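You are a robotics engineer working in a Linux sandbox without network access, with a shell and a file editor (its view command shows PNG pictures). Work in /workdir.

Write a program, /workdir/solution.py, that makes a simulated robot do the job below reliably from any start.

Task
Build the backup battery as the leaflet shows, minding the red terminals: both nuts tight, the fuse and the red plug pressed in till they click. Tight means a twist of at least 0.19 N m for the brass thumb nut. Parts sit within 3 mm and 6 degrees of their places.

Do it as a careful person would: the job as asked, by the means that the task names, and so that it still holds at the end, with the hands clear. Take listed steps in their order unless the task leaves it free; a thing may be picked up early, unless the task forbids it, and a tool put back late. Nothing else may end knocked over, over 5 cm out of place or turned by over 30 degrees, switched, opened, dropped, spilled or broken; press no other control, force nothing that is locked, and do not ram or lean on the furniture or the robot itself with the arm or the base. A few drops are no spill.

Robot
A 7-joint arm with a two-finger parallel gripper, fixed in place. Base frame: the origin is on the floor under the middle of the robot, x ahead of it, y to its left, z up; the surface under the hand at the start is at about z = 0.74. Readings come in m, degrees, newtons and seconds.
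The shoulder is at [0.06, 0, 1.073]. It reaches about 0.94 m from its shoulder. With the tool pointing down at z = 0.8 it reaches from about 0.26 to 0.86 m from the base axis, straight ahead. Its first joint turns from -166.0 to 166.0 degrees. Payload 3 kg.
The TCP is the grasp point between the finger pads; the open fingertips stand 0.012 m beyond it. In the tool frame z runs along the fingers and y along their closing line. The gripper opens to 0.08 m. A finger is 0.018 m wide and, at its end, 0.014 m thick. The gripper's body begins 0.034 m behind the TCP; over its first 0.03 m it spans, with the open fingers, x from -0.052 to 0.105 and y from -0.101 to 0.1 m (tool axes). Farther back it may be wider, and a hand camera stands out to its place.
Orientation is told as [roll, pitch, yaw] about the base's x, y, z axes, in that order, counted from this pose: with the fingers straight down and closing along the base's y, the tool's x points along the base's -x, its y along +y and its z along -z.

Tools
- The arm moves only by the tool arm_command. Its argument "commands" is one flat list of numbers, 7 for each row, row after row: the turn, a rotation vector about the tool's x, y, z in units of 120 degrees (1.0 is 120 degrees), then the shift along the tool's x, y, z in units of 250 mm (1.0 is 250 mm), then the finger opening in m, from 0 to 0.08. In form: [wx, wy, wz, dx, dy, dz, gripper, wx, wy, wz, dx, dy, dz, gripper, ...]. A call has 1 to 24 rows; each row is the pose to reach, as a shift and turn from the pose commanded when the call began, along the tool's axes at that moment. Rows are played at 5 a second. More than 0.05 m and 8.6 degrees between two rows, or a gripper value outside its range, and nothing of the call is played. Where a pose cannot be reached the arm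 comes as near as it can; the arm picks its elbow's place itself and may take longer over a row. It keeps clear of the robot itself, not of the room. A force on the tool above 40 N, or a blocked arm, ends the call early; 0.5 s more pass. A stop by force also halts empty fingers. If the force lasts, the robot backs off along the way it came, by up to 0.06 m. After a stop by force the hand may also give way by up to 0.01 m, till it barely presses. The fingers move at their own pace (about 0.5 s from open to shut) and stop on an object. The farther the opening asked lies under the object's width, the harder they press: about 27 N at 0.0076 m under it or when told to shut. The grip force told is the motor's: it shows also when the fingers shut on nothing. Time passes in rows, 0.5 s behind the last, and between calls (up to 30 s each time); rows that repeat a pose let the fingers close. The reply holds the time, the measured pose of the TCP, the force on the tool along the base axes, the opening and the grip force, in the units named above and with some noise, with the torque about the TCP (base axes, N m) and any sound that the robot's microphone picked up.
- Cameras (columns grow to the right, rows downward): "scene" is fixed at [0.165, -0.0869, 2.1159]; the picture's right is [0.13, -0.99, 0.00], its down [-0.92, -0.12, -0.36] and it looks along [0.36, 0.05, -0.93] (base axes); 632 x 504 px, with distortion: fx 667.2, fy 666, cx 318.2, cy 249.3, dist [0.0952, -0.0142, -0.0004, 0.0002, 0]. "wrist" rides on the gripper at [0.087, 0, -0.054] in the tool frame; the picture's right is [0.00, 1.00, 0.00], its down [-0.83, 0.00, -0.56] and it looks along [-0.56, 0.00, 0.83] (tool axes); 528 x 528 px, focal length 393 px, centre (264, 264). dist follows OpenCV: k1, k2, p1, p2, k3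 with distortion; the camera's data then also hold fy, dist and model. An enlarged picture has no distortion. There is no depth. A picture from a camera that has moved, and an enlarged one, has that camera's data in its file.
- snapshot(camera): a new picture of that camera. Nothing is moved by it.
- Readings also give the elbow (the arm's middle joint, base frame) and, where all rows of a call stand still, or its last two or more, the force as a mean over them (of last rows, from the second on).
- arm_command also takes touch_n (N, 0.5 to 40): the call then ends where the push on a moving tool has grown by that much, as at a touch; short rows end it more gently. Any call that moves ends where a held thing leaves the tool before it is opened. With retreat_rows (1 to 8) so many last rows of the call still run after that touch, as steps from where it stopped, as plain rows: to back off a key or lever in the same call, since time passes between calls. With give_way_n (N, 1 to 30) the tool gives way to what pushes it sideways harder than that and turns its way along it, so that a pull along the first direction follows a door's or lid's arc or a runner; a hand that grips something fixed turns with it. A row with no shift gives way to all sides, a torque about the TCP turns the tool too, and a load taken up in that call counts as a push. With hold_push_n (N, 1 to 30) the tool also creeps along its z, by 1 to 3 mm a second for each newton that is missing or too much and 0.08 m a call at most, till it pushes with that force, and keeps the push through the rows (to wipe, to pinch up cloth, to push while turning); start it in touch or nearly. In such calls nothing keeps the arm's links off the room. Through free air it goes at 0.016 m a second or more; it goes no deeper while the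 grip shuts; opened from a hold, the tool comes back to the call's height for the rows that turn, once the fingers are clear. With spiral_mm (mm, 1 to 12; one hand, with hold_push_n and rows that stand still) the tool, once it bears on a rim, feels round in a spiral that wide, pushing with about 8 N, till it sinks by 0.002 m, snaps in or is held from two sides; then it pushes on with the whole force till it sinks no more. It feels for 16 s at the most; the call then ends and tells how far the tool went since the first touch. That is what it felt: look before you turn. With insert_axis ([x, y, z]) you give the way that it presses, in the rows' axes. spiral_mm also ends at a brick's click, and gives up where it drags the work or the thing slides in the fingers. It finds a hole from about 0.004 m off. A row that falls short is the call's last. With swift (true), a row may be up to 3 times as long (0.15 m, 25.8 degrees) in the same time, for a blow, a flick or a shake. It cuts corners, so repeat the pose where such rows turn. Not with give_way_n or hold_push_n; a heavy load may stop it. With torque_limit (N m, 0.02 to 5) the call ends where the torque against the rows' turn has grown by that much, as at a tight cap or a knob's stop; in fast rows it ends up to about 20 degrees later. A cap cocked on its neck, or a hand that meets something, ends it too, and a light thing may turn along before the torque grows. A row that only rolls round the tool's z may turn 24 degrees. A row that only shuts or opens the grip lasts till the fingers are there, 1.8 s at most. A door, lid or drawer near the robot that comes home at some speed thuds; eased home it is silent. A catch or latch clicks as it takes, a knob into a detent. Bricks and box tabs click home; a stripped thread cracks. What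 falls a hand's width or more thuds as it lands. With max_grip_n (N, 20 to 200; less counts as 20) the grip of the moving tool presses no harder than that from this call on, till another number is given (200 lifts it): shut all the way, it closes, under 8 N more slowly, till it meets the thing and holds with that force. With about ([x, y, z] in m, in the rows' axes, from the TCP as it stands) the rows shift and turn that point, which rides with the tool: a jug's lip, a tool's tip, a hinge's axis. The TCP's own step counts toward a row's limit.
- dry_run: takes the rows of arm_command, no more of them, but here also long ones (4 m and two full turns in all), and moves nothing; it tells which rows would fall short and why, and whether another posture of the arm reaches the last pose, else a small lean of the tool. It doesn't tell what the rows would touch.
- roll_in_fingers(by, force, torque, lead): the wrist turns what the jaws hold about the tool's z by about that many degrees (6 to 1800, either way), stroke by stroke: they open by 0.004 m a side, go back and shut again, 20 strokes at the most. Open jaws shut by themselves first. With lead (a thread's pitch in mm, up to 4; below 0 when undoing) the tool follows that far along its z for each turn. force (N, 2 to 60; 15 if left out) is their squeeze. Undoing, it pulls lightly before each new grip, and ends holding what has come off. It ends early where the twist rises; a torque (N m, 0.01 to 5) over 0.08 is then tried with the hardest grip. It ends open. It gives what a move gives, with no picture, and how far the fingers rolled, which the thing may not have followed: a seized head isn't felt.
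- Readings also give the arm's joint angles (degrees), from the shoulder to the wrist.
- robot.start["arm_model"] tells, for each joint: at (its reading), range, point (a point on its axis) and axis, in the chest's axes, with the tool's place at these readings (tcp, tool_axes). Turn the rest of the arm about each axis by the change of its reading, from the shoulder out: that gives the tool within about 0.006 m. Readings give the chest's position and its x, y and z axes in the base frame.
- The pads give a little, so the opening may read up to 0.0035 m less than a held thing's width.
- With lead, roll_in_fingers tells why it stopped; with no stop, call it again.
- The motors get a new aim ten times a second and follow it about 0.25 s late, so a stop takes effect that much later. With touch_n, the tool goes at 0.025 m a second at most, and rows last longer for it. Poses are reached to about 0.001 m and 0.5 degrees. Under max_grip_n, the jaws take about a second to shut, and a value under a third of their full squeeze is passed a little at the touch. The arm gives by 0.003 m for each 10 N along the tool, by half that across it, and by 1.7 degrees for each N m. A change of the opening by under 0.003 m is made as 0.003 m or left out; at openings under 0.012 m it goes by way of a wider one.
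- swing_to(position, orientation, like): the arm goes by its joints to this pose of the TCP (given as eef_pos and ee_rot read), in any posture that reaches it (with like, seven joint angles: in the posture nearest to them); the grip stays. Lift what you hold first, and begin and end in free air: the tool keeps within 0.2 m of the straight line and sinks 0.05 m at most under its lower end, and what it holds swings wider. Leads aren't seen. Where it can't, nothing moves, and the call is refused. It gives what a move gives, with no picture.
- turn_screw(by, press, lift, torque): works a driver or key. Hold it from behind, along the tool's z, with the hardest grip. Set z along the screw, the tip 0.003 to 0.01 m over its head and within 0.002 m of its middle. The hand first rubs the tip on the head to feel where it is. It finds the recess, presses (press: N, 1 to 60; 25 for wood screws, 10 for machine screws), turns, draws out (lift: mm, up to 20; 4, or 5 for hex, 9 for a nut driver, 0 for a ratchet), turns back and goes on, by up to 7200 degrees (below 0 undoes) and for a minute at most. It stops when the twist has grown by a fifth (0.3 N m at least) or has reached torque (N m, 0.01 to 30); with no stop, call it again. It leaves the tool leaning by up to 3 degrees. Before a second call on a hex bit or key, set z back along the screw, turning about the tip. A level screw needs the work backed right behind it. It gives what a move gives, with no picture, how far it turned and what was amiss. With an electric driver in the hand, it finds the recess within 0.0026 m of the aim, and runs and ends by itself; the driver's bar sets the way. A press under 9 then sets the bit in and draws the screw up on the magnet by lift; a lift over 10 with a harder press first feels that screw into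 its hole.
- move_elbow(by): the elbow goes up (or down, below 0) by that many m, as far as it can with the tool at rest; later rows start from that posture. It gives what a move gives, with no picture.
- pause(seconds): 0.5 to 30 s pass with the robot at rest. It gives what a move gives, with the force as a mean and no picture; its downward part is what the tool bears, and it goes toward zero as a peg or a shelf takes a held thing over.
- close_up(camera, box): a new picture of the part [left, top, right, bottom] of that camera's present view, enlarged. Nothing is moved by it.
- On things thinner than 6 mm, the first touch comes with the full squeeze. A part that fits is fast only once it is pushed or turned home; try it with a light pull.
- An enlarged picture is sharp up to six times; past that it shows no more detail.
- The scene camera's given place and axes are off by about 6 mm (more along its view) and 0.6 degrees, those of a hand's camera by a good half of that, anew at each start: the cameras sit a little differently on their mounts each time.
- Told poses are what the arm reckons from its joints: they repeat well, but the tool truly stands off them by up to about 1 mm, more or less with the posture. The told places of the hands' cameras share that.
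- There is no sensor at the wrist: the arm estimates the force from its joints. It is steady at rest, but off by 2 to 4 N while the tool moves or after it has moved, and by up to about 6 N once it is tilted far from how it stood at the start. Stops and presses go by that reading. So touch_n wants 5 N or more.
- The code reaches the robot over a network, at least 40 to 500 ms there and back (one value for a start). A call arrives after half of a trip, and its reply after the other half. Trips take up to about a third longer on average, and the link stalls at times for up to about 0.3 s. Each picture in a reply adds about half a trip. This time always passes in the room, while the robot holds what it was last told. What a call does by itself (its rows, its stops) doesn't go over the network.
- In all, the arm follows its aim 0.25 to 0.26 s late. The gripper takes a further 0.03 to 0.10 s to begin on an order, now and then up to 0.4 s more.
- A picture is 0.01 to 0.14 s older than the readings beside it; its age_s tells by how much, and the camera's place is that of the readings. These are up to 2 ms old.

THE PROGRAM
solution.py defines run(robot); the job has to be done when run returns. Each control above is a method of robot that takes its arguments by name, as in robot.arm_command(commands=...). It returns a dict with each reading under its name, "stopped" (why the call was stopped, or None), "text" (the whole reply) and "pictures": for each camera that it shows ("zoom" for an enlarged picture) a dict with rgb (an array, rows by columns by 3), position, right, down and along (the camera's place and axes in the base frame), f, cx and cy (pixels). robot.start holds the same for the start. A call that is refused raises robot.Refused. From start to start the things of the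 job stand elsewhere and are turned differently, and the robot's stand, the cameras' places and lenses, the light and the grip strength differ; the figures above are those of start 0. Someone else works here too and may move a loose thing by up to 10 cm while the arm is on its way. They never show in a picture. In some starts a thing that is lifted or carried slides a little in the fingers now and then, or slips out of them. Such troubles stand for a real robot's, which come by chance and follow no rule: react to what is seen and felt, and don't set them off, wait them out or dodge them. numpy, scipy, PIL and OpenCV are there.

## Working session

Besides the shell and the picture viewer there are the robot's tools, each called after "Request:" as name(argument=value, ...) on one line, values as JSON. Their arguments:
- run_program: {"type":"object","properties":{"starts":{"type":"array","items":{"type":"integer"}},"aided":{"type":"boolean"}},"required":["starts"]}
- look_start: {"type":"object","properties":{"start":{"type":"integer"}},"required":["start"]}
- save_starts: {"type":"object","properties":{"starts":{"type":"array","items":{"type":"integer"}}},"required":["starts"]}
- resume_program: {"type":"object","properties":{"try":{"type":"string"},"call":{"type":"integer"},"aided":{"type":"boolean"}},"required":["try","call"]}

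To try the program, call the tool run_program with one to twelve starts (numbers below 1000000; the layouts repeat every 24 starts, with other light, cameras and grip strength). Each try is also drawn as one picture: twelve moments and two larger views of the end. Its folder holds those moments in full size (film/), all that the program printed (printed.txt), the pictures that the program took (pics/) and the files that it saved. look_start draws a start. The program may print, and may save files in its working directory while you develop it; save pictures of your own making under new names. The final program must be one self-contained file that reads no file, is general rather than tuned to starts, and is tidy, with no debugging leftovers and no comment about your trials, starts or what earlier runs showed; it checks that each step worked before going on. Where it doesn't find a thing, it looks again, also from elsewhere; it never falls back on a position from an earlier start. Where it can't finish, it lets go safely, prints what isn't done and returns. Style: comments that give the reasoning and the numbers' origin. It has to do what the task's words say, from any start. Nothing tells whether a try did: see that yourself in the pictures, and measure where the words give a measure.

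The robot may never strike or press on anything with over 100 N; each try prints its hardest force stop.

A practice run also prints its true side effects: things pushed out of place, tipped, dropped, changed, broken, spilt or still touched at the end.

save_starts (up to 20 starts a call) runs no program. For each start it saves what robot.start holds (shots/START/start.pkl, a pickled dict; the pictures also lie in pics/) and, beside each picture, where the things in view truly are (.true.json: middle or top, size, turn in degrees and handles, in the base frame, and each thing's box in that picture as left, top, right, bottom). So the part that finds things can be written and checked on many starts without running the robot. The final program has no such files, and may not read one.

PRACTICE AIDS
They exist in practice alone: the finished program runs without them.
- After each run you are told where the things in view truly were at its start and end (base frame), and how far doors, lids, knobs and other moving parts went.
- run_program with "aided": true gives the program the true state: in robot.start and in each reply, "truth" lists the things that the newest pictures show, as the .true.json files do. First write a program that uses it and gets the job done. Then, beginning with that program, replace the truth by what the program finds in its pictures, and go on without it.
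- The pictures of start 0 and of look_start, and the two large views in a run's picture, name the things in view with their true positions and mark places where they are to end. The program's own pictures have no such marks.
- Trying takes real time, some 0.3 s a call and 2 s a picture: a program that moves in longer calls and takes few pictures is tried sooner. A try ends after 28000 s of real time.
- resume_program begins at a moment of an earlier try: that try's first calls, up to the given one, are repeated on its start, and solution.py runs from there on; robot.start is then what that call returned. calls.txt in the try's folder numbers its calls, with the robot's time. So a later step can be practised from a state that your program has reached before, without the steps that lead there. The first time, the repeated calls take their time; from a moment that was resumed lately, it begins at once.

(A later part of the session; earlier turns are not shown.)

```bash
cd /workdir; ls; wc -l src/*; cat src/a_geom.py src/b_kin.py
```

```text
exp
mont.py
pics
runs
shots
solution.py
src
start0
tmp
   83 src/a_geom.py
   77 src/b_kin.py
  113 src/c_shape.py
  121 src/d_view.py
   50 src/e_parts.py
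   24 src/f0_colours.py
  468 total
import numpy as np
import cv2
from scipy.spatial.transform import Rotation

MM = 0.001
UP = np.array([0.0, 0.0, 1.0])
DOWN = np.diag([-1.0, 1.0, -1.0])  # the tool's axes at roll = pitch = yaw = 0


# ---------------------------------------------------------------- poses

def unit(v):
    v = np.asarray(v, float)
    return v / np.maximum(np.linalg.norm(v, axis=-1, keepdims=True), 1e-12)


def turn(rotvec):
    return Rotation.from_rotvec(rotvec).as_matrix()


def rx(deg):
    return turn([np.radians(deg), 0, 0])


def ry(deg):
    return turn([0, np.radians(deg), 0])


def rz(deg):
    return turn([0, 0, np.radians(deg)])


def pose(R=None, p=(0, 0, 0)):
    T = np.eye(4)
    if R is not None:
        T[:3, :3] = R
    T[:3, 3] = p
    return T


def shift(x=0.0, y=0.0, z=0.0):
    return pose(None, (x, y, z))


def inv(T):
    return pose(T[:3, :3].T, -T[:3, :3].T @ T[:3, 3])


def apply(T, points):
    return np.asarray(points, float) @ T[:3, :3].T + T[:3, 3]


def rotvec_of(R):
    return Rotation.from_matrix(R).as_rotvec()


def angle_between(a, b):
    return float(np.degrees(np.arccos(np.clip(unit(a) @ unit(b), -1, 1))))


def gap(A, B):
    """Distance (m) and angle (degrees) between two poses."""
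    return (float(np.linalg.norm(A[:3, 3] - B[:3, 3])),
            float(np.degrees(np.linalg.norm(rotvec_of(A[:3, :3].T @ B[:3, :3])))))


def between(A, B, s):
    w = rotvec_of(A[:3, :3].T @ B[:3, :3])
    return pose(A[:3, :3] @ turn(w * s), A[:3, 3] + (B[:3, 3] - A[:3, 3]) * s)


def heading(v):
    return float(np.degrees(np.arctan2(v[1], v[0])))


def wrap(deg):
    return (deg + 180.0) % 360.0 - 180.0


def upright(T):
    """The pose with its tilt taken out."""
    return pose(rz(heading(T[:3, 0])), T[:3, 3])


# ---------------------------------------------------------------- arm kinematics

class Kinematics:
    """The arm as robot.start["arm_model"] gives it; works on batches of postures (degrees)."""

    def __init__(self, start):
        model = start["arm_model"]
        chest = pose(np.array(start["chest axes"], float).T, start["chest position"])
        self.at = np.array(model["at"], float)
        self.lo, self.hi = np.array(model["range"], float).T
        self.points = apply(chest, model["point"])
        self.axes = unit(np.array(model["axis"], float) @ chest[:3, :3].T)
        axes = Rotation.from_matrix(np.array(model["tool_axes"], float).T).as_matrix()
        self.tool = chest @ pose(axes, model["tcp"])
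        self.cross = np.array([np.cross(np.eye(3), a) for a in self.axes])

    def forward(self, q):
        """Tool poses, and each joint's point and axis."""
        q = np.radians(np.atleast_2d(q) - self.at)
        n = len(q)
        R, t = np.tile(np.eye(3), (n, 1, 1)), np.zeros((n, 3))
        points, axes = np.empty((n, 7, 3)), np.empty((n, 7, 3))
        for j in range(7):
            points[:, j] = R @ self.points[j] + t
            axes[:, j] = R @ self.axes[j]
            K, a = self.cross[j], q[:, j, None, None]
            R = R @ (np.eye(3) + np.sin(a) * K + (1 - np.cos(a)) * (K @ K))
            t = points[:, j] - R @ self.points[j]
        T = np.tile(np.eye(4), (n, 1, 1))
        T[:, :3, :3] = R @ self.tool[:3, :3]
        T[:, :3, 3] = R @ self.tool[:3, 3] + t
        return T, points, axes

    def solve(self, goals, seeds, steps=40, margin=6.0, relax=0.0):
        """Damped least squares from the seeds. relax draws the spare freedom to an upright elbow
        and away from the joints' ends. Returns the postures and which of them reach."""
        goals = np.asarray(goals).reshape(-1, 4, 4)
        q = np.array(np.broadcast_to(seeds, (len(goals), 7)), float)
        lo, hi = self.lo + margin, self.hi - margin
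        for k in range(steps + 1):
            T, points, axes = self.forward(q)
            dp = goals[:, :3, 3] - T[:, :3, 3]
            dw = Rotation.from_matrix(goals[:, :3, :3] @ T[:, :3, :3].transpose(0, 2, 1)).as_rotvec()
            if k == steps:
                break
            error = np.concatenate([dp, 0.3 * dw], 1)
            error *= np.minimum(1, 0.15 / (np.linalg.norm(error, axis=1, keepdims=True) + 1e-9))
            J = np.concatenate([np.cross(axes, T[:, None, :3, 3] - points), 0.3 * axes], 2).transpose(0, 2, 1)
            wish = np.zeros_like(q)
            if relax and k < steps - 6:
                wish = np.clip(lo + 25 - q, 0, None) - np.clip(q - hi + 25, 0, None)
                wish[:, 2] -= 0.3 * q[:, 2]
                wish = np.radians(wish) * relax
            rest = error - (J @ wish[..., None])[..., 0]
            Jt = J.transpose(0, 2, 1)
            step = wish + (Jt @ np.linalg.solve(J @ Jt + 2e-4 * np.eye(6), rest[..., None]))[..., 0]
            q = np.clip(q + np.degrees(step), lo, hi)
        return q, (np.linalg.norm(dp, axis=1) < 0.001) & (np.linalg.norm(dw, axis=1) < 0.006)

    def postures(self, goals):
        """An elbow-up posture for each goal, tried from both ends of the last joint's range."""
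        goals = np.asarray(goals).reshape(-1, 4, 4)
        wrists = goals[:, :3, 3] - 0.2 * goals[:, :3, 2]
        seeds = np.tile([0.0, 15, 0, 110, 0, 60, 0], (len(goals), 1))
        seeds[:, 0] = np.degrees(np.arctan2(wrists[:, 1], wrists[:, 0] - self.points[0, 0]))
        seeds[:, 6] = -45
        T = self.forward(seeds)[0]
        local = T[:, :3, :3].transpose(0, 2, 1) @ goals[:, :3, :3]
        roll = np.degrees(np.arctan2(local[:, 1, 0] - local[:, 0, 1], local[:, 0, 0] + local[:, 1, 1]))
        seeds[:, 6] = np.clip(-45 + roll, self.lo[6] + 10, self.hi[6] - 10)
        return self.solve(goals, seeds, relax=0.3)

    def room(self, q):
        """Degrees left to the nearest joint end."""
        return np.minimum(q - self.lo, self.hi - q).min(-1)
```

```bash
cd /workdir; cat src/c_shape.py src/d_view.py src/e_parts.py src/f0_colours.py
```

```text
# ---------------------------------------------------------------- shapes

class Solid:
    """A convex piece: rings of corners (mm, anticlockwise) stacked along z."""

    def __init__(self, rings, colour):
        rings = np.array(rings, float) * MM
        levels, k = rings.shape[:2]
        self.colour, self.corners = colour, rings.reshape(-1, 3)
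        at = np.arange(levels * k).reshape(levels, k)
        self.faces = [[at[l, i], at[l, (i + 1) % k], at[l + 1, (i + 1) % k], at[l + 1, i]]
                      for l in range(levels - 1) for i in range(k)] + [list(at[0, ::-1]), list(at[-1])]
        polygons = [self.corners[f] for f in self.faces]
        self.normals = unit([np.cross(p, np.roll(p, -1, 0)).sum(0) for p in polygons])
        self.offsets = np.array([n @ p[0] for n, p in zip(self.normals, polygons)])
        owner = {(a, b): n for n, f in enumerate(self.faces) for a, b in zip(f, f[1:] + f[:1])}
        self.edges = np.array([(a, b, n, owner[b, a]) for (a, b), n in owner.items() if a < b])


def rectangle(x0, x1, y0, y1, z):
    return [(x0, y0, z), (x1, y0, z), (x1, y1, z), (x0, y1, z)]


def circle(x, y, r, z):
    a = np.linspace(0, 2 * np.pi, 24, endpoint=False)
    r = r * 1.006  # a 24-gon this much wider has the circle's mean radius
    return np.stack([x + r * np.cos(a), y + r * np.sin(a), np.full(24, float(z))], 1)


def chamfered(z0, z1, foot, top):
    """(height, inset) of the rings of a piece with chamfers at its foot and top."""
    return [(z0, foot)] * bool(foot) + [(z0 + foot, 0), (z1 - top, 0)] + [(z1, top)] * bool(top)


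def block(colour, x, y, width, depth, z0, z1, foot=0, top=0):
    return Solid([rectangle(x - width / 2 + c, x + width / 2 - c, y - depth / 2 + c, y + depth / 2 - c, z)
                  for z, c in chamfered(z0, z1, foot, top)], colour)


def peg(colour, x, y, diameter, z0, z1, foot=0, top=0):
    return Solid([circle(x, y, diameter / 2 - c, z) for z, c in chamfered(z0, z1, foot, top)], colour)


def hole(x, y, diameter, z, facing=1):
    return circle(x, y, diameter / 2, z), (0, 0, facing)


def slot(x, y, width, depth, z):
    return rectangle(x - width / 2, x + width / 2, y - depth / 2, y + depth / 2, z), (0, 0, 1)


class Shape:
    """A rigid thing: convex solids, and the rims of holes drawn on their faces."""

    def __init__(self, solids, rims=()):
        self.solids = solids
        self.normals = np.concatenate([s.normals for s in solids])
        self.offsets = np.concatenate([s.offsets for s in solids])
        self.first = np.cumsum([0] + [len(s.normals) for s in solids[:-1]])
        self.colours = np.array([s.colour for s in solids])
        self.corners = np.concatenate([s.corners for s in solids])
        low, high = self.corners.min(0), self.corners.max(0)
        self.centre, self.size = (low + high) / 2, high - low
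        self.radius = float(np.linalg.norm(self.corners - self.centre, axis=1).max())
        ends = [s.corners[s.edges[:, :2]] for s in solids]
        sides = [s.normals[s.edges[:, 2:]] for s in solids]
        self.n_solid_edges = sum(len(e) for e in ends)
        for ring, normal in rims:
            ring = np.array(ring, float) * MM
            ends.append(np.stack([ring, np.roll(ring, -1, 0)], 1))
            sides.append(np.tile(np.array(normal, float), (len(ring), 2, 1)))
        self.ends, self.sides = np.concatenate(ends), np.concatenate(sides)
        self.creased = (self.sides[:, 0] * self.sides[:, 1]).sum(1) < 0.93  # over 21 degrees
        self.creased[self.n_solid_edges:] = True
        self.patches = None

    def cast(self, origins, rays):
        """Where each ray first enters the shape (inf if never), with the solid and the face."""
        toward = rays @ self.normals.T
        toward = np.where(np.abs(toward) < 1e-12, 1e-12, toward)
        t = (self.offsets - np.atleast_2d(origins) @ self.normals.T) / toward
        entries = np.where(toward < 0, t, -np.inf)
        enter = np.maximum.reduceat(entries, self.first, axis=1)
        leave = np.minimum.reduceat(np.where(toward > 0, t, np.inf), self.first, axis=1)
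        enter = np.where((enter < leave) & (leave > 0), enter, np.inf)
        depth = enter.min(1)
        return depth, enter.argmin(1), (entries == depth[:, None]).argmax(1)

    def visible_edges(self, eye, spacing):
        """Points, about spacing apart, on the edges that show from the eye: their edges' numbers
        and their shares of the way along."""
        facing = ((eye - self.ends[:, :1]) * self.sides).sum(2) > 0
        live = np.nonzero(np.where(self.creased, facing.any(1), facing[:, 0] != facing[:, 1]))[0]
        along = self.ends[live, 1] - self.ends[live, 0]
        length = np.linalg.norm(np.cross(along, unit(self.ends[live, 0] - eye)), axis=1)
        total = np.cumsum(length)
        marks = np.arange(spacing / 2, total[-1], spacing)
        k = np.searchsorted(total, marks)
        edge, share = live[k], 1 - (total[k] - marks) / length[k]
        points = self.edge_points(edge, share)
        # Rays just to each side tell whether the edge is hidden, or a mere seam in one face.
        rays, distance = unit(points - eye), np.linalg.norm(points - eye, axis=1)
        aside = unit(np.cross(along[k], rays)) * 0.1 * MM
        (d1, s1, f1), (d2, s2, f2) = (self.cast(eye, unit(points + a - eye)) for a in (aside, -aside))
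        seam = (np.isfinite(d1 + d2) & (self.colours[s1] == self.colours[s2]) & (edge < self.n_solid_edges)
                & ((self.normals[f1] * self.normals[f2]).sum(1) > 0.999) & (np.maximum(d1, d2) < distance + MM))
        keep = (np.minimum(d1, d2) > distance - 1.2 * MM) & ~seam
        return edge[keep], share[keep]

    def edge_points(self, edge, share):
        return self.ends[edge, 0] + (self.ends[edge, 1] - self.ends[edge, 0]) * share[:, None]


# ---------------------------------------------------------------- pictures and edge fitting

def nudge(x):
    """The pose for a small turn x[:3] (rad) and shift x[3:] (m)."""
    return pose(turn(x[:3]), x[3:6])


class View:
    """One picture with its camera. mount is the camera's true pose in the axes of its told one."""

    def __init__(self, picture, mount):
        self.rgb = picture["rgb"]
        self.height, self.width = self.rgb.shape[:2]
        axes = np.array([picture["right"], picture["down"], picture["along"]], float).T
        self.told = pose(Rotation.from_matrix(axes).as_matrix(), picture["position"])
        self.mount = mount
        self.f = np.array([picture["f"], picture.get("fy", picture["f"])], float)
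        self.middle = np.array([picture["cx"], picture["cy"]], float)
        self.bend = np.array(picture.get("dist", [0, 0])[:2], float)
        self.smooth = None

    @property
    def camera(self):
        return self.told @ self.mount

    @property
    def eye(self):
        return self.camera[:3, 3]

    def pixels(self, local):
        """Points in the camera's axes -> pixels; a pixel's middle is at its number + 0.5."""
        xy = local[..., :2] / np.maximum(local[..., 2:], 1e-3)
        if self.bend.any():
            r2 = np.minimum((xy ** 2).sum(-1, keepdims=True), 1.5)
            xy = xy * (1 + self.bend[0] * r2 + self.bend[1] * r2 ** 2)
        return xy * self.f + self.middle

    def project(self, points):
        return self.pixels(apply(inv(self.camera), points))

    def rays(self, uv):
        seen = (np.asarray(uv, float) - self.middle) / self.f
        xy = seen
        for _ in range(4):
            r2 = (xy ** 2).sum(-1, keepdims=True)
            xy = seen / (1 + self.bend[0] * r2 + self.bend[1] * r2 ** 2)
        return unit(np.concatenate([xy, np.ones_like(xy[..., :1])], -1) @ self.camera[:3, :3].T)

    def inside(self, uv, border=0.0):
        return ((uv >= border) & (uv < (self.width - border, self.height - border))).all(-1)

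    def steps(self, uv, normal, reach, count=4):
        """The strongest colour steps on short lines through uv: their offsets (px) and strengths."""
        if self.smooth is None:
            # The root evens out the contrast between dark and bright parts.
            self.smooth = cv2.GaussianBlur(np.sqrt((self.rgb.astype(np.float32) + 4) / 255), (0, 0), 0.8)
        offsets = np.arange(-reach - 2, reach + 3.0)
        line = uv[:, None] + offsets[:, None] * normal[:, None] - 0.5
        profile = 0
        for aside in (-2, 0, 2):
            at = (line + aside * normal[:, None, ::-1] * (1, -1)).astype(np.float32)
            profile = profile + cv2.remap(self.smooth, at[..., 0], at[..., 1], cv2.INTER_LINEAR,
                                          borderMode=cv2.BORDER_REPLICATE) / 3
        slope = np.linalg.norm(profile[:, 2:] - profile[:, :-2], axis=2)
        before, here, after = slope[:, :-2], slope[:, 1:-1], slope[:, 2:]
        peak = np.where((here > before) & (here >= after), here, 0)
        place = offsets[2:-2] + 0.5 * (before - after) / np.minimum(before - 2 * here + after, -1e-6)
        best = np.argsort(-peak, axis=1)[:, :count]
        return np.take_along_axis(place, best, 1), np.take_along_axis(peak, best, 1)


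class Outline:
    """The edges of a shape that one view should show, and the steps found across them."""

    FAINT = 0.02  # a step this small is about three times the pictures' grain

    def __init__(self, shape, T, view, reach, others=(), count=350):
        self.view = view
        eye = apply(inv(T), view.eye)
        self.scale = np.linalg.norm(eye - shape.centre) / view.f[0]  # m per pixel
        self.edge, self.share = shape.visible_edges(eye, max(3 * self.scale, 20 * shape.radius / count))
        self.points = shape.edge_points(self.edge, self.share)
        world = apply(T, self.points)
        uv = view.project(world)
        keep = view.inside(uv, 4) & ~hidden(world, view.eye, others)
        self.edge, self.share, self.points, self.uv = (a[keep] for a in (self.edge, self.share, self.points, uv))
        self.found, self.strength, self.normal = np.zeros((0, 4)), np.zeros((0, 4)), np.zeros((0, 2))
        if keep.any():
            along = unit(shape.ends[self.edge, 1] - shape.ends[self.edge, 0])
            tangent = unit(view.project(apply(T, self.points + along * 0.1 * MM)) - self.uv)
            self.normal = tangent[:, ::-1] * (1, -1)
            self.found, strength = view.steps(self.uv, self.normal, int(np.clip(reach / self.scale, 3, 60)))
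            strength = np.where(strength > 0.15 * strength[:, :1], strength, 0)
            self.strength = strength ** 2 / (strength ** 2 + (2 * self.FAINT) ** 2) * (strength > self.FAINT)

    def moved(self, local):
        """How far (m) the edges have gone along their lines, for points in the camera's axes."""
        return ((self.view.pixels(local) - self.uv) * self.normal).sum(1) * self.scale

    def match(self, moved, spread):
        """The way (m) from each edge to its likeliest step, and the belief in that."""
        spread = max(spread, 0.7 * self.scale)
        way = self.found * self.scale - moved[:, None]
        belief = self.strength / (1 + (way / spread) ** 2 / 2) ** 2
        best = belief.argmax(1)[:, None]
        return np.take_along_axis(way, best, 1)[:, 0], np.take_along_axis(belief, best, 1)[:, 0]


def hidden(points, eye, others):
    """Which points lie behind one of the others, given as (shape, pose)."""
    result = np.zeros(len(points), bool)
    rays, distance = unit(points - eye), np.linalg.norm(points - eye, axis=1)
    for shape, T in others:
        middle = apply(T, shape.centre) - eye
        near = (np.linalg.norm(np.cross(rays, middle), axis=1) < shape.radius) & ~result
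        if near.any():
            depth = shape.cast(apply(inv(T), eye), rays[near] @ T[:3, :3])[0]
            result[near] = depth < distance[near] - MM
    return result


# ---------------------------------------------------------------- the parts
# Sizes in mm, measured on enlarged pictures from several sides. Each part has its origin at the
# middle of its foot and stands as in the finished battery: x runs along the frame, to the right
# as the leaflet shows it, and y to the back, away from the label.

PITCH = 30.6  # from cell to cell: 27 of cell, 2.6 of divider and 1 of play
STUD_X = 68.8
POST_Y = 18
FLOOR, RIB_TOP, PILLAR_TOP, STUD_TOP = 8.5, 22, 128.8, 163
DISC_TOP, POST_TOP = 91, 101  # on a cell
LID_TOP, FUSE_SEAT, PLUG_SEAT, SOCKET_X = 16, 28, 30, 36  # on the lid
BLADE, PIN = 10.2, 12  # what the fuse and the plug sink in by
SIDES = (-1, 1)

SHAPES = {
    "frame": Shape(
        [block("grey", 0, 0, 189.6, 99.6, 0, FLOOR), block("yellow", 0, -32.4, 80.5, 0.1, 12.6, 36.3)]
        + [block("grey", s * STUD_X, 0, 17.6, 64.6, FLOOR, PILLAR_TOP) for s in SIDES]
        + [peg("steel", s * STUD_X, 0, 5.8, PILLAR_TOP, STUD_TOP, top=1) for s in SIDES]
        + [block("grey", 0, s * 30.45, 120, 3.7, FLOOR, 42.5) for s in SIDES]
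        + [block("grey", k * PITCH, 0, 2.2, 57.2, FLOOR, RIB_TOP) for k in (-1, 0, 1)]),
    "cell": Shape(
        [block("blue", 0, 0, 27, 56, 0, 84), block("white", 0, 0, 27, 56, 84, 88, top=1),
         peg("red", 0, POST_Y, 17, 88, DISC_TOP), peg("black", 0, -POST_Y, 17, 88, DISC_TOP)]
        + [peg("steel", 0, s * POST_Y, 6, DISC_TOP, POST_TOP, top=1) for s in SIDES]),
    "divider": Shape([block("green", 0, 0, 2.6, 55, 0, 75), block("green", 0, 0, 2.6, 16, 75, 100)]),
    "link": Shape(
        [block("copper", 0, 0, 44.6, 14, 0, 3.9), block("orange", 0, 0, 14, 14, 3.9, 26, top=1.5)],
        [hole(s * PITCH / 2, 0, 8, z, facing) for s in SIDES for z, facing in ((3.9, 1), (0, -1))]),
    "lid": Shape(
        [block("black", 0, 0, 171.8, 69.9, 0, LID_TOP), block("silver", 0, 0, 12, 48, LID_TOP, 42, top=2),
         block("silver", -SOCKET_X, 0, 14, 36, LID_TOP, FUSE_SEAT), peg("steel", SOCKET_X, 0, 22, LID_TOP, PLUG_SEAT)]
        + [peg(colour, s * 50, 26, 12, LID_TOP, 21.6) for s, colour in zip(SIDES, ("red", "black"))]
        + [peg(colour, s * 1.5 * PITCH, POST_Y, 16, -24, 0) for s, colour in zip(SIDES, ("red", "black"))],
        [hole(s * STUD_X, 0, 7.7, LID_TOP) for s in SIDES]
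        + [slot(-SOCKET_X, 0, 4.2, 23.3, FUSE_SEAT), hole(SOCKET_X, 0, 14, PLUG_SEAT)]),
    "nut": Shape([peg("brass", 0, 0, 25, 4, 17), peg("brass", 0, 0, 14, 0, 4)], [hole(0, 0, 6.6, 17)]),
    "fuse": Shape([block("yellow", 0, 0, 9, 29, BLADE, 32.1, top=1),
                   block("steel", 0, 0, 2.7, 22, 0, BLADE, foot=0.9)]),
    "plug": Shape([block("red", 0, 0, 7, 30, 15.8, 37.6, foot=1.4, top=1.4), peg("red", 0, 0, 20, PIN, 15.8),
                   peg("red", 0, 0, 11.8, 0, PIN, foot=1.15)]),
    # The wooden aids: a holder for fuse and plug, the dividers' rack, a rail and a stand.
    "holder": Shape([block("wood", 0, 0, 90, 44, 0, 16)], [slot(-24, 0, 6.1, 25, 16), slot(24, 0, 13.7, 13.7, 16)]),
    "rack": Shape([block("wood", 0, 0, 120, 72, 0, 6)]
                  + [block("wood", 40 * k + 5 * s, 0, 6, 72, 6, 30) for k in (-1, 0, 1) for s in SIDES]),
    "rail": Shape([block("wood", 0, 0, 120, 60, 0, 6)] + [block("wood", 0, 7 * s, 120, 6, 6, 14) for s in SIDES]),
    "stand": Shape([block("wood", 0, 0, 170, 80, 0, 6)] + [block("wood", 79 * s, 0, 6, 80, 6, 31.6) for s in SIDES]),
}


# ---------------------------------------------------------------- colours
# Each surface as a heavy-tailed cloud in (log red/green, log blue/green, log brightness), with the
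# table top as white. Per surface: its share of a picture, then the cloud's middle, spreads and
# correlations, measured on pictures of the parts in light and shade.

SURFACES = {
    "table": (0.6, (0.00, 0.00, 0.04), (0.018, 0.020, 0.102), (-0.22, -0.31, 0.35)),
    "shadow": (0.12, (0.04, -0.04, -0.25), (0.026, 0.024, 0.139), (-0.36, -0.36, 0.16)),
    "floor": (0.05, (0.39, -0.13, -0.29), (0.076, 0.054, 0.199), (-0.83, -0.68, 0.72)),
    "wood": (0.06, (0.22, -0.39, -0.18), (0.066, 0.072, 0.330), (-0.74, -0.74, 0.51)),
    "grey": (0.04, (-0.01, 0.04, -0.75), (0.030, 0.031, 0.386), (-0.43, -0.37, 0.26)),
    "black": (0.02, (0.06, 0.00, -1.46), (0.044, 0.037, 0.280), (-0.30, -0.49, 0.30)),
    "blue": (0.02, (-0.34, 0.33, -0.33), (0.115, 0.072, 0.237), (-0.91, -0.23, 0.17)),
    "green": (0.01, (-0.06, -0.63, -0.71), (0.049, 0.100, 0.302), (0.10, -0.33, 0.62)),
    "white": (0.005, (-0.01, 0.04, 0.03), (0.019, 0.018, 0.127), (-0.17, -0.45, 0.29)),
    "silver": (0.005, (-0.01, 0.04, -0.45), (0.023, 0.021, 0.306), (-0.30, -0.35, 0.36)),
    "steel": (0.005, (0.07, -0.02, -0.42), (0.057, 0.036, 0.305), (-0.69, -0.40, 0.50)),
    "red": (0.004, (1.01, -0.05, -0.08), (0.265, 0.050, 0.224), (-0.81, -0.51, 0.56)),
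    "yellow": (0.004, (0.09, -1.05, 0.10), (0.031, 0.085, 0.117), (0.22, -0.58, -0.34)),
    "orange": (0.003, (0.59, -0.64, -0.04), (0.094, 0.167, 0.207), (-0.57, -0.62, -0.09)),
    "copper": (0.003, (0.56, -0.40, -0.59), (0.308, 0.219, 0.475), (-0.88, -0.36, 0.12)),
    "brass": (0.003, (0.35, -0.89, -0.52), (0.109, 0.129, 0.353), (-0.44, -0.77, 0.17)),
}
```

View /workdir/start0/pics/000_scene.png

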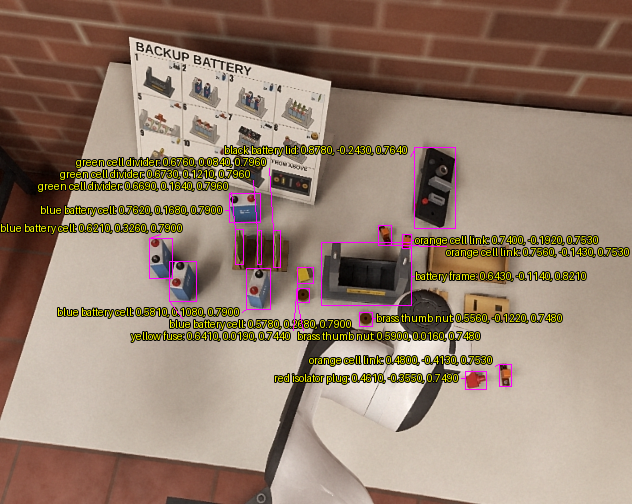

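```bash
cd /workdir; ls exp tmp runs | head -100; cat exp/base1.py exp/label.py mont.py; cat solution.py
```

```text
exp:
base0.py
base1.py
dims.py
fitcol.py
fitdims.py
label.py
ortho.py

runs:
002_start0
003_start0
004_start0
005_start0
006_start0
006_start1
006_start27
006_start31
006_start35
006_start4
006_start6
006_start8

tmp:
a.png
b.png
colours0.pkl
colours1.pkl
fit0.pkl
fit1.pkl
fit2.pkl
show.py
survey_0.pkl
survey_1.pkl
survey_27.pkl
survey_31.pkl
survey_35.pkl
survey_6.pkl
survey_8.pkl
surveyfit_0.pkl
surveyfit_1.pkl
surveyfit_27.pkl
surveyfit_31.pkl
surveyfit_35.pkl
surveyfit_6.pkl
surveyfit_8.pkl
t.py
t2.py
t3.py
t4.py
t5.py
t6.py
t7.py
t8.py
v.py
views0.pkl
views1.pkl
import time, os, pickle
class A:
    def __init__(s,robot):
        s.r=robot; s.last=robot.start; s.g=s.last['opening']; s.K=Kinematics(robot.start)
    def T(s):
        return pose(Rotation.from_euler('xyz',s.last['ee_rot'],degrees=True).as_matrix()@DOWN,s.last['eef_pos'])
    def go(s,T,g=None,step=0.045,ang=8,hold=0,**kw):
        if g is not None: s.g=g
        D=np.linalg.inv(s.T())@T
        w=Rotation.from_matrix(D[:3,:3]).as_rotvec(degrees=True); d=D[:3,3]
        n=max(1,int(np.ceil(max(np.linalg.norm(d)/step,np.linalg.norm(w)/ang))))
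        rows=[]
        for i in list(range(1,n+1))+[n]*hold: rows+=list(w*i/n/120)+list(d*i/n/.25)+[s.g]
        s.last=s.r.arm_command(commands=[float(x) for x in rows],**kw)
        return s.last
    def swing(s,T):
        q,ok=s.K.postures(T)
        if not ok[0]: return False
        s.last=s.r.swing_to(position=T[:3,3].tolist(),orientation=Rotation.from_matrix(T[:3,:3]@DOWN).as_euler('xyz',degrees=True).tolist(),like=q[0].tolist())
        return True
    def zoom(s,pic,P,size,cam='wrist'):
        d=np.array(P)-pic['position']; z=d@pic['along']
        u=pic['cx']+pic['f']*(d@pic['right'])/z; v=pic['cy']+pic['f']*(d@pic['down'])/z
        h=pic['f']*size/z/2
        H,W=pic['rgb'].shape[:2]
        return s.r.close_up(camera=cam,box=[float(np.clip(u-h,0,W)),float(np.clip(v-h,0,H)),float(np.clip(u+h,0,W)),float(np.clip(v+h,0,H))])
def view(P,dist,yaw,pitch=0,off=12):
    R=rz(yaw)@ry(pitch)@DOWN
    a=np.radians(34.25-off)
    d=R@np.array([-np.sin(a),0,np.cos(a)])
    c=np.array(P)-d*dist
    return pose(R,c-R@np.array([.087,0,-.054]))
exec(open('/workdir/exp/fitdims.py').read())
exec(open('/workdir/src/e_parts.py').read())
build=lambda n,p:SHAPES[n]
P={n:{} for n in SHAPES}
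def white_of(views):
    px=np.concatenate([v.rgb[::4,::4].reshape(-1,3) for v in views]).astype(float)
    g=px[:,1];px=px[(g>np.percentile(g,65))&(g<np.percentile(g,95))]
    return np.median(px,0)
def labels(v,objs,step=1):
    uv=np.stack(np.meshgrid(np.arange(0,528,step),np.arange(0,528,step)),-1)+.5
    rays=v.rays(uv.reshape(-1,2));D=np.full(len(rays),np.inf);L=np.full(len(rays),'',dtype='U16')
    for o in objs:
        S=SHAPES[o['name']];T=o['T'];m=apply(T,S.centre)-v.eye
        near=np.nonzero(np.linalg.norm(np.cross(rays,m),axis=1)<S.radius)[0]
        for ch in np.array_split(near,len(near)//8000+1):
            if not len(ch): continue
            d,s,f=S.cast(apply(inv(T),v.eye),rays[ch]@T[:3,:3]);b=d<D[ch]
            D[ch[b]]=d[b];L[ch[b]]=S.colours[s[b]]
    return L.reshape(uv.shape[:2]),uv
def quality(name,T,views,sp=1):
    w=[];
    for v in views:
        ol=Outline(SHAPES[name],T,v,.003)
        if len(ol.uv): w.append(ol.match(np.zeros(len(ol.uv)),sp*MM)[1])
    return np.concatenate(w).mean() if w else 0
import sys
from PIL import Image
def mont(fs,out,cols=2,scale=1):
    ims=[Image.open(f).convert('RGB') if isinstance(f,str) else Image.fromarray(f) for f in fs]
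    ims=[i.resize((int(i.width*scale),int(i.height*scale)),Image.LANCZOS) for i in ims]
    w=max(i.width for i in ims);h=max(i.height for i in ims)
    rows=(len(ims)+cols-1)//cols
    M=Image.new('RGB',(w*cols,h*rows))
    for k,i in enumerate(ims): M.paste(i,((k%cols)*w,(k//cols)*h))
    M.save(out)
if __name__=='__main__':
    mont(sys.argv[4:],sys.argv[1],int(sys.argv[2]),float(sys.argv[3]))
import numpy as np
import cv2
from scipy.spatial.transform import Rotation

MM = 0.001
UP = np.array([0.0, 0.0, 1.0])
DOWN = np.diag([-1.0, 1.0, -1.0])  # the tool's axes at roll = pitch = yaw = 0


# ---------------------------------------------------------------- poses

def unit(v):
    v = np.asarray(v, float)
    return v / np.maximum(np.linalg.norm(v, axis=-1, keepdims=True), 1e-12)


def turn(rotvec):
    return Rotation.from_rotvec(rotvec).as_matrix()


def rx(deg):
    return turn([np.radians(deg), 0, 0])


def ry(deg):
    return turn([0, np.radians(deg), 0])


def rz(deg):
    return turn([0, 0, np.radians(deg)])


def pose(R=None, p=(0, 0, 0)):
    T = np.eye(4)
    if R is not None:
        T[:3, :3] = R
    T[:3, 3] = p
    return T


def shift(x=0.0, y=0.0, z=0.0):
    return pose(None, (x, y, z))


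def inv(T):
    return pose(T[:3, :3].T, -T[:3, :3].T @ T[:3, 3])


def apply(T, points):
    return np.asarray(points, float) @ T[:3, :3].T + T[:3, 3]


def rotvec_of(R):
    return Rotation.from_matrix(R).as_rotvec()


def angle_between(a, b):
    return float(np.degrees(np.arccos(np.clip(unit(a) @ unit(b), -1, 1))))


def gap(A, B):
    """Distance (m) and angle (degrees) between two poses."""
    return (float(np.linalg.norm(A[:3, 3] - B[:3, 3])),
            float(np.degrees(np.linalg.norm(rotvec_of(A[:3, :3].T @ B[:3, :3])))))


def between(A, B, s):
    w = rotvec_of(A[:3, :3].T @ B[:3, :3])
    return pose(A[:3, :3] @ turn(w * s), A[:3, 3] + (B[:3, 3] - A[:3, 3]) * s)


def heading(v):
    return float(np.degrees(np.arctan2(v[1], v[0])))


def wrap(deg):
    return (deg + 180.0) % 360.0 - 180.0


def upright(T):
    """The pose with its tilt taken out."""
    return pose(rz(heading(T[:3, 0])), T[:3, 3])


# ---------------------------------------------------------------- arm kinematics

class Kinematics:
    """The arm as robot.start["arm_model"] gives it; works on batches of postures (degrees)."""

    def __init__(self, start):
        model = start["arm_model"]
        chest = pose(np.array(start["chest axes"], float).T, start["chest position"])
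        self.at = np.array(model["at"], float)
        self.lo, self.hi = np.array(model["range"], float).T
        self.points = apply(chest, model["point"])
        self.axes = unit(np.array(model["axis"], float) @ chest[:3, :3].T)
        axes = Rotation.from_matrix(np.array(model["tool_axes"], float).T).as_matrix()
        self.tool = chest @ pose(axes, model["tcp"])
        self.cross = np.array([np.cross(np.eye(3), a) for a in self.axes])

    def forward(self, q):
        """Tool poses, and each joint's point and axis."""
        q = np.radians(np.atleast_2d(q) - self.at)
        n = len(q)
        R, t = np.tile(np.eye(3), (n, 1, 1)), np.zeros((n, 3))
        points, axes = np.empty((n, 7, 3)), np.empty((n, 7, 3))
        for j in range(7):
            points[:, j] = R @ self.points[j] + t
            axes[:, j] = R @ self.axes[j]
            K, a = self.cross[j], q[:, j, None, None]
            R = R @ (np.eye(3) + np.sin(a) * K + (1 - np.cos(a)) * (K @ K))
            t = points[:, j] - R @ self.points[j]
        T = np.tile(np.eye(4), (n, 1, 1))
        T[:, :3, :3] = R @ self.tool[:3, :3]
        T[:, :3, 3] = R @ self.tool[:3, 3] + t
        return T, points, axes

    def solve(self, goals, seeds, steps=40, margin=6.0, relax=0.0):
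        """Damped least squares from the seeds. relax draws the spare freedom to an upright elbow
        and away from the joints' ends. Returns the postures and which of them reach."""
        goals = np.asarray(goals).reshape(-1, 4, 4)
        q = np.array(np.broadcast_to(seeds, (len(goals), 7)), float)
        lo, hi = self.lo + margin, self.hi - margin
        for k in range(steps + 1):
            T, points, axes = self.forward(q)
            dp = goals[:, :3, 3] - T[:, :3, 3]
            dw = Rotation.from_matrix(goals[:, :3, :3] @ T[:, :3, :3].transpose(0, 2, 1)).as_rotvec()
            if k == steps:
                break
            error = np.concatenate([dp, 0.3 * dw], 1)
            error *= np.minimum(1, 0.15 / (np.linalg.norm(error, axis=1, keepdims=True) + 1e-9))
            J = np.concatenate([np.cross(axes, T[:, None, :3, 3] - points), 0.3 * axes], 2).transpose(0, 2, 1)
            wish = np.zeros_like(q)
            if relax and k < steps - 6:
                wish = np.clip(lo + 25 - q, 0, None) - np.clip(q - hi + 25, 0, None)
                wish[:, 2] -= 0.3 * q[:, 2]
                wish = np.radians(wish) * relax
            rest = error - (J @ wish[..., None])[..., 0]
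            Jt = J.transpose(0, 2, 1)
            step = wish + (Jt @ np.linalg.solve(J @ Jt + 2e-4 * np.eye(6), rest[..., None]))[..., 0]
            q = np.clip(q + np.degrees(step), lo, hi)
        return q, (np.linalg.norm(dp, axis=1) < 0.001) & (np.linalg.norm(dw, axis=1) < 0.006)

    def postures(self, goals):
        """An elbow-up posture for each goal, tried from both ends of the last joint's range."""
        goals = np.asarray(goals).reshape(-1, 4, 4)
        wrists = goals[:, :3, 3] - 0.2 * goals[:, :3, 2]
        seeds = np.tile([0.0, 15, 0, 110, 0, 60, 0], (len(goals), 1))
        seeds[:, 0] = np.degrees(np.arctan2(wrists[:, 1], wrists[:, 0] - self.points[0, 0]))
        seeds[:, 6] = -45
        T = self.forward(seeds)[0]
        local = T[:, :3, :3].transpose(0, 2, 1) @ goals[:, :3, :3]
        roll = np.degrees(np.arctan2(local[:, 1, 0] - local[:, 0, 1], local[:, 0, 0] + local[:, 1, 1]))
        seeds[:, 6] = np.clip(-45 + roll, self.lo[6] + 10, self.hi[6] - 10)
        return self.solve(goals, seeds, relax=0.3)

    def room(self, q):
        """Degrees left to the nearest joint end."""
        return np.minimum(q - self.lo, self.hi - q).min(-1)

import time, os, pickle
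class A:
    def __init__(s,robot):
        s.r=robot; s.last=robot.start; s.g=s.last['opening']; s.K=Kinematics(robot.start)
    def T(s):
        return pose(Rotation.from_euler('xyz',s.last['ee_rot'],degrees=True).as_matrix()@DOWN,s.last['eef_pos'])
    def go(s,T,g=None,step=0.045,ang=8,hold=0,**kw):
        if g is not None: s.g=g
        D=np.linalg.inv(s.T())@T
        w=Rotation.from_matrix(D[:3,:3]).as_rotvec(degrees=True); d=D[:3,3]
        n=max(1,int(np.ceil(max(np.linalg.norm(d)/step,np.linalg.norm(w)/ang))))
        rows=[]
        for i in list(range(1,n+1))+[n]*hold: rows+=list(w*i/n/120)+list(d*i/n/.25)+[s.g]
        s.last=s.r.arm_command(commands=[float(x) for x in rows],**kw)
        return s.last
    def swing(s,T):
        q,ok=s.K.postures(T)
        if not ok[0]: return False
        s.last=s.r.swing_to(position=T[:3,3].tolist(),orientation=Rotation.from_matrix(T[:3,:3]@DOWN).as_euler('xyz',degrees=True).tolist(),like=q[0].tolist())
        return True
    def zoom(s,pic,P,size,cam='wrist'):
        d=np.array(P)-pic['position']; z=d@pic['along']
        u=pic['cx']+pic['f']*(d@pic['right'])/z; v=pic['cy']+pic['f']*(d@pic['down'])/z
        h=pic['f']*size/z/2
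        H,W=pic['rgb'].shape[:2]
        return s.r.close_up(camera=cam,box=[float(np.clip(u-h,0,W)),float(np.clip(v-h,0,H)),float(np.clip(u+h,0,W)),float(np.clip(v+h,0,H))])
def view(P,dist,yaw,pitch=0,off=12):
    R=rz(yaw)@ry(pitch)@DOWN
    a=np.radians(34.25-off)
    d=R@np.array([-np.sin(a),0,np.cos(a)])
    c=np.array(P)-d*dist
    return pose(R,c-R@np.array([.087,0,-.054]))
def run(robot):
    a=A(robot); out=[]
    sc=robot.start['pictures']['scene']
    mid=heading(sc['position']+sc['along']*(0.74-sc['position'][2])/sc['along'][2])
    for (r,pitch),order in (((0.50,14),1),((0.76,10),-1)):
        for d in list(range(-60,61,20))[::order]:
            T=pose(rz(mid+d))@pose(ry(pitch)@DOWN,[r,0,1.17 if r<.6 else 1.13])
            if not a.swing(T): print('no',r,d); continue
            out.append(dict(name='full',pic=robot.snapshot(camera='wrist')['pictures']['wrist'],T=a.T(),q=a.last['joint angles']))
    for it in robot.start['truth']:
        pass
    out.append(dict(name='scene',pic=robot.snapshot(camera='scene')['pictures']['scene']))
    pickle.dump((out,robot.start['truth']),open('/workdir/tmp/survey_%s.pkl'%os.getcwd().split('start')[-1],'wb'))
```

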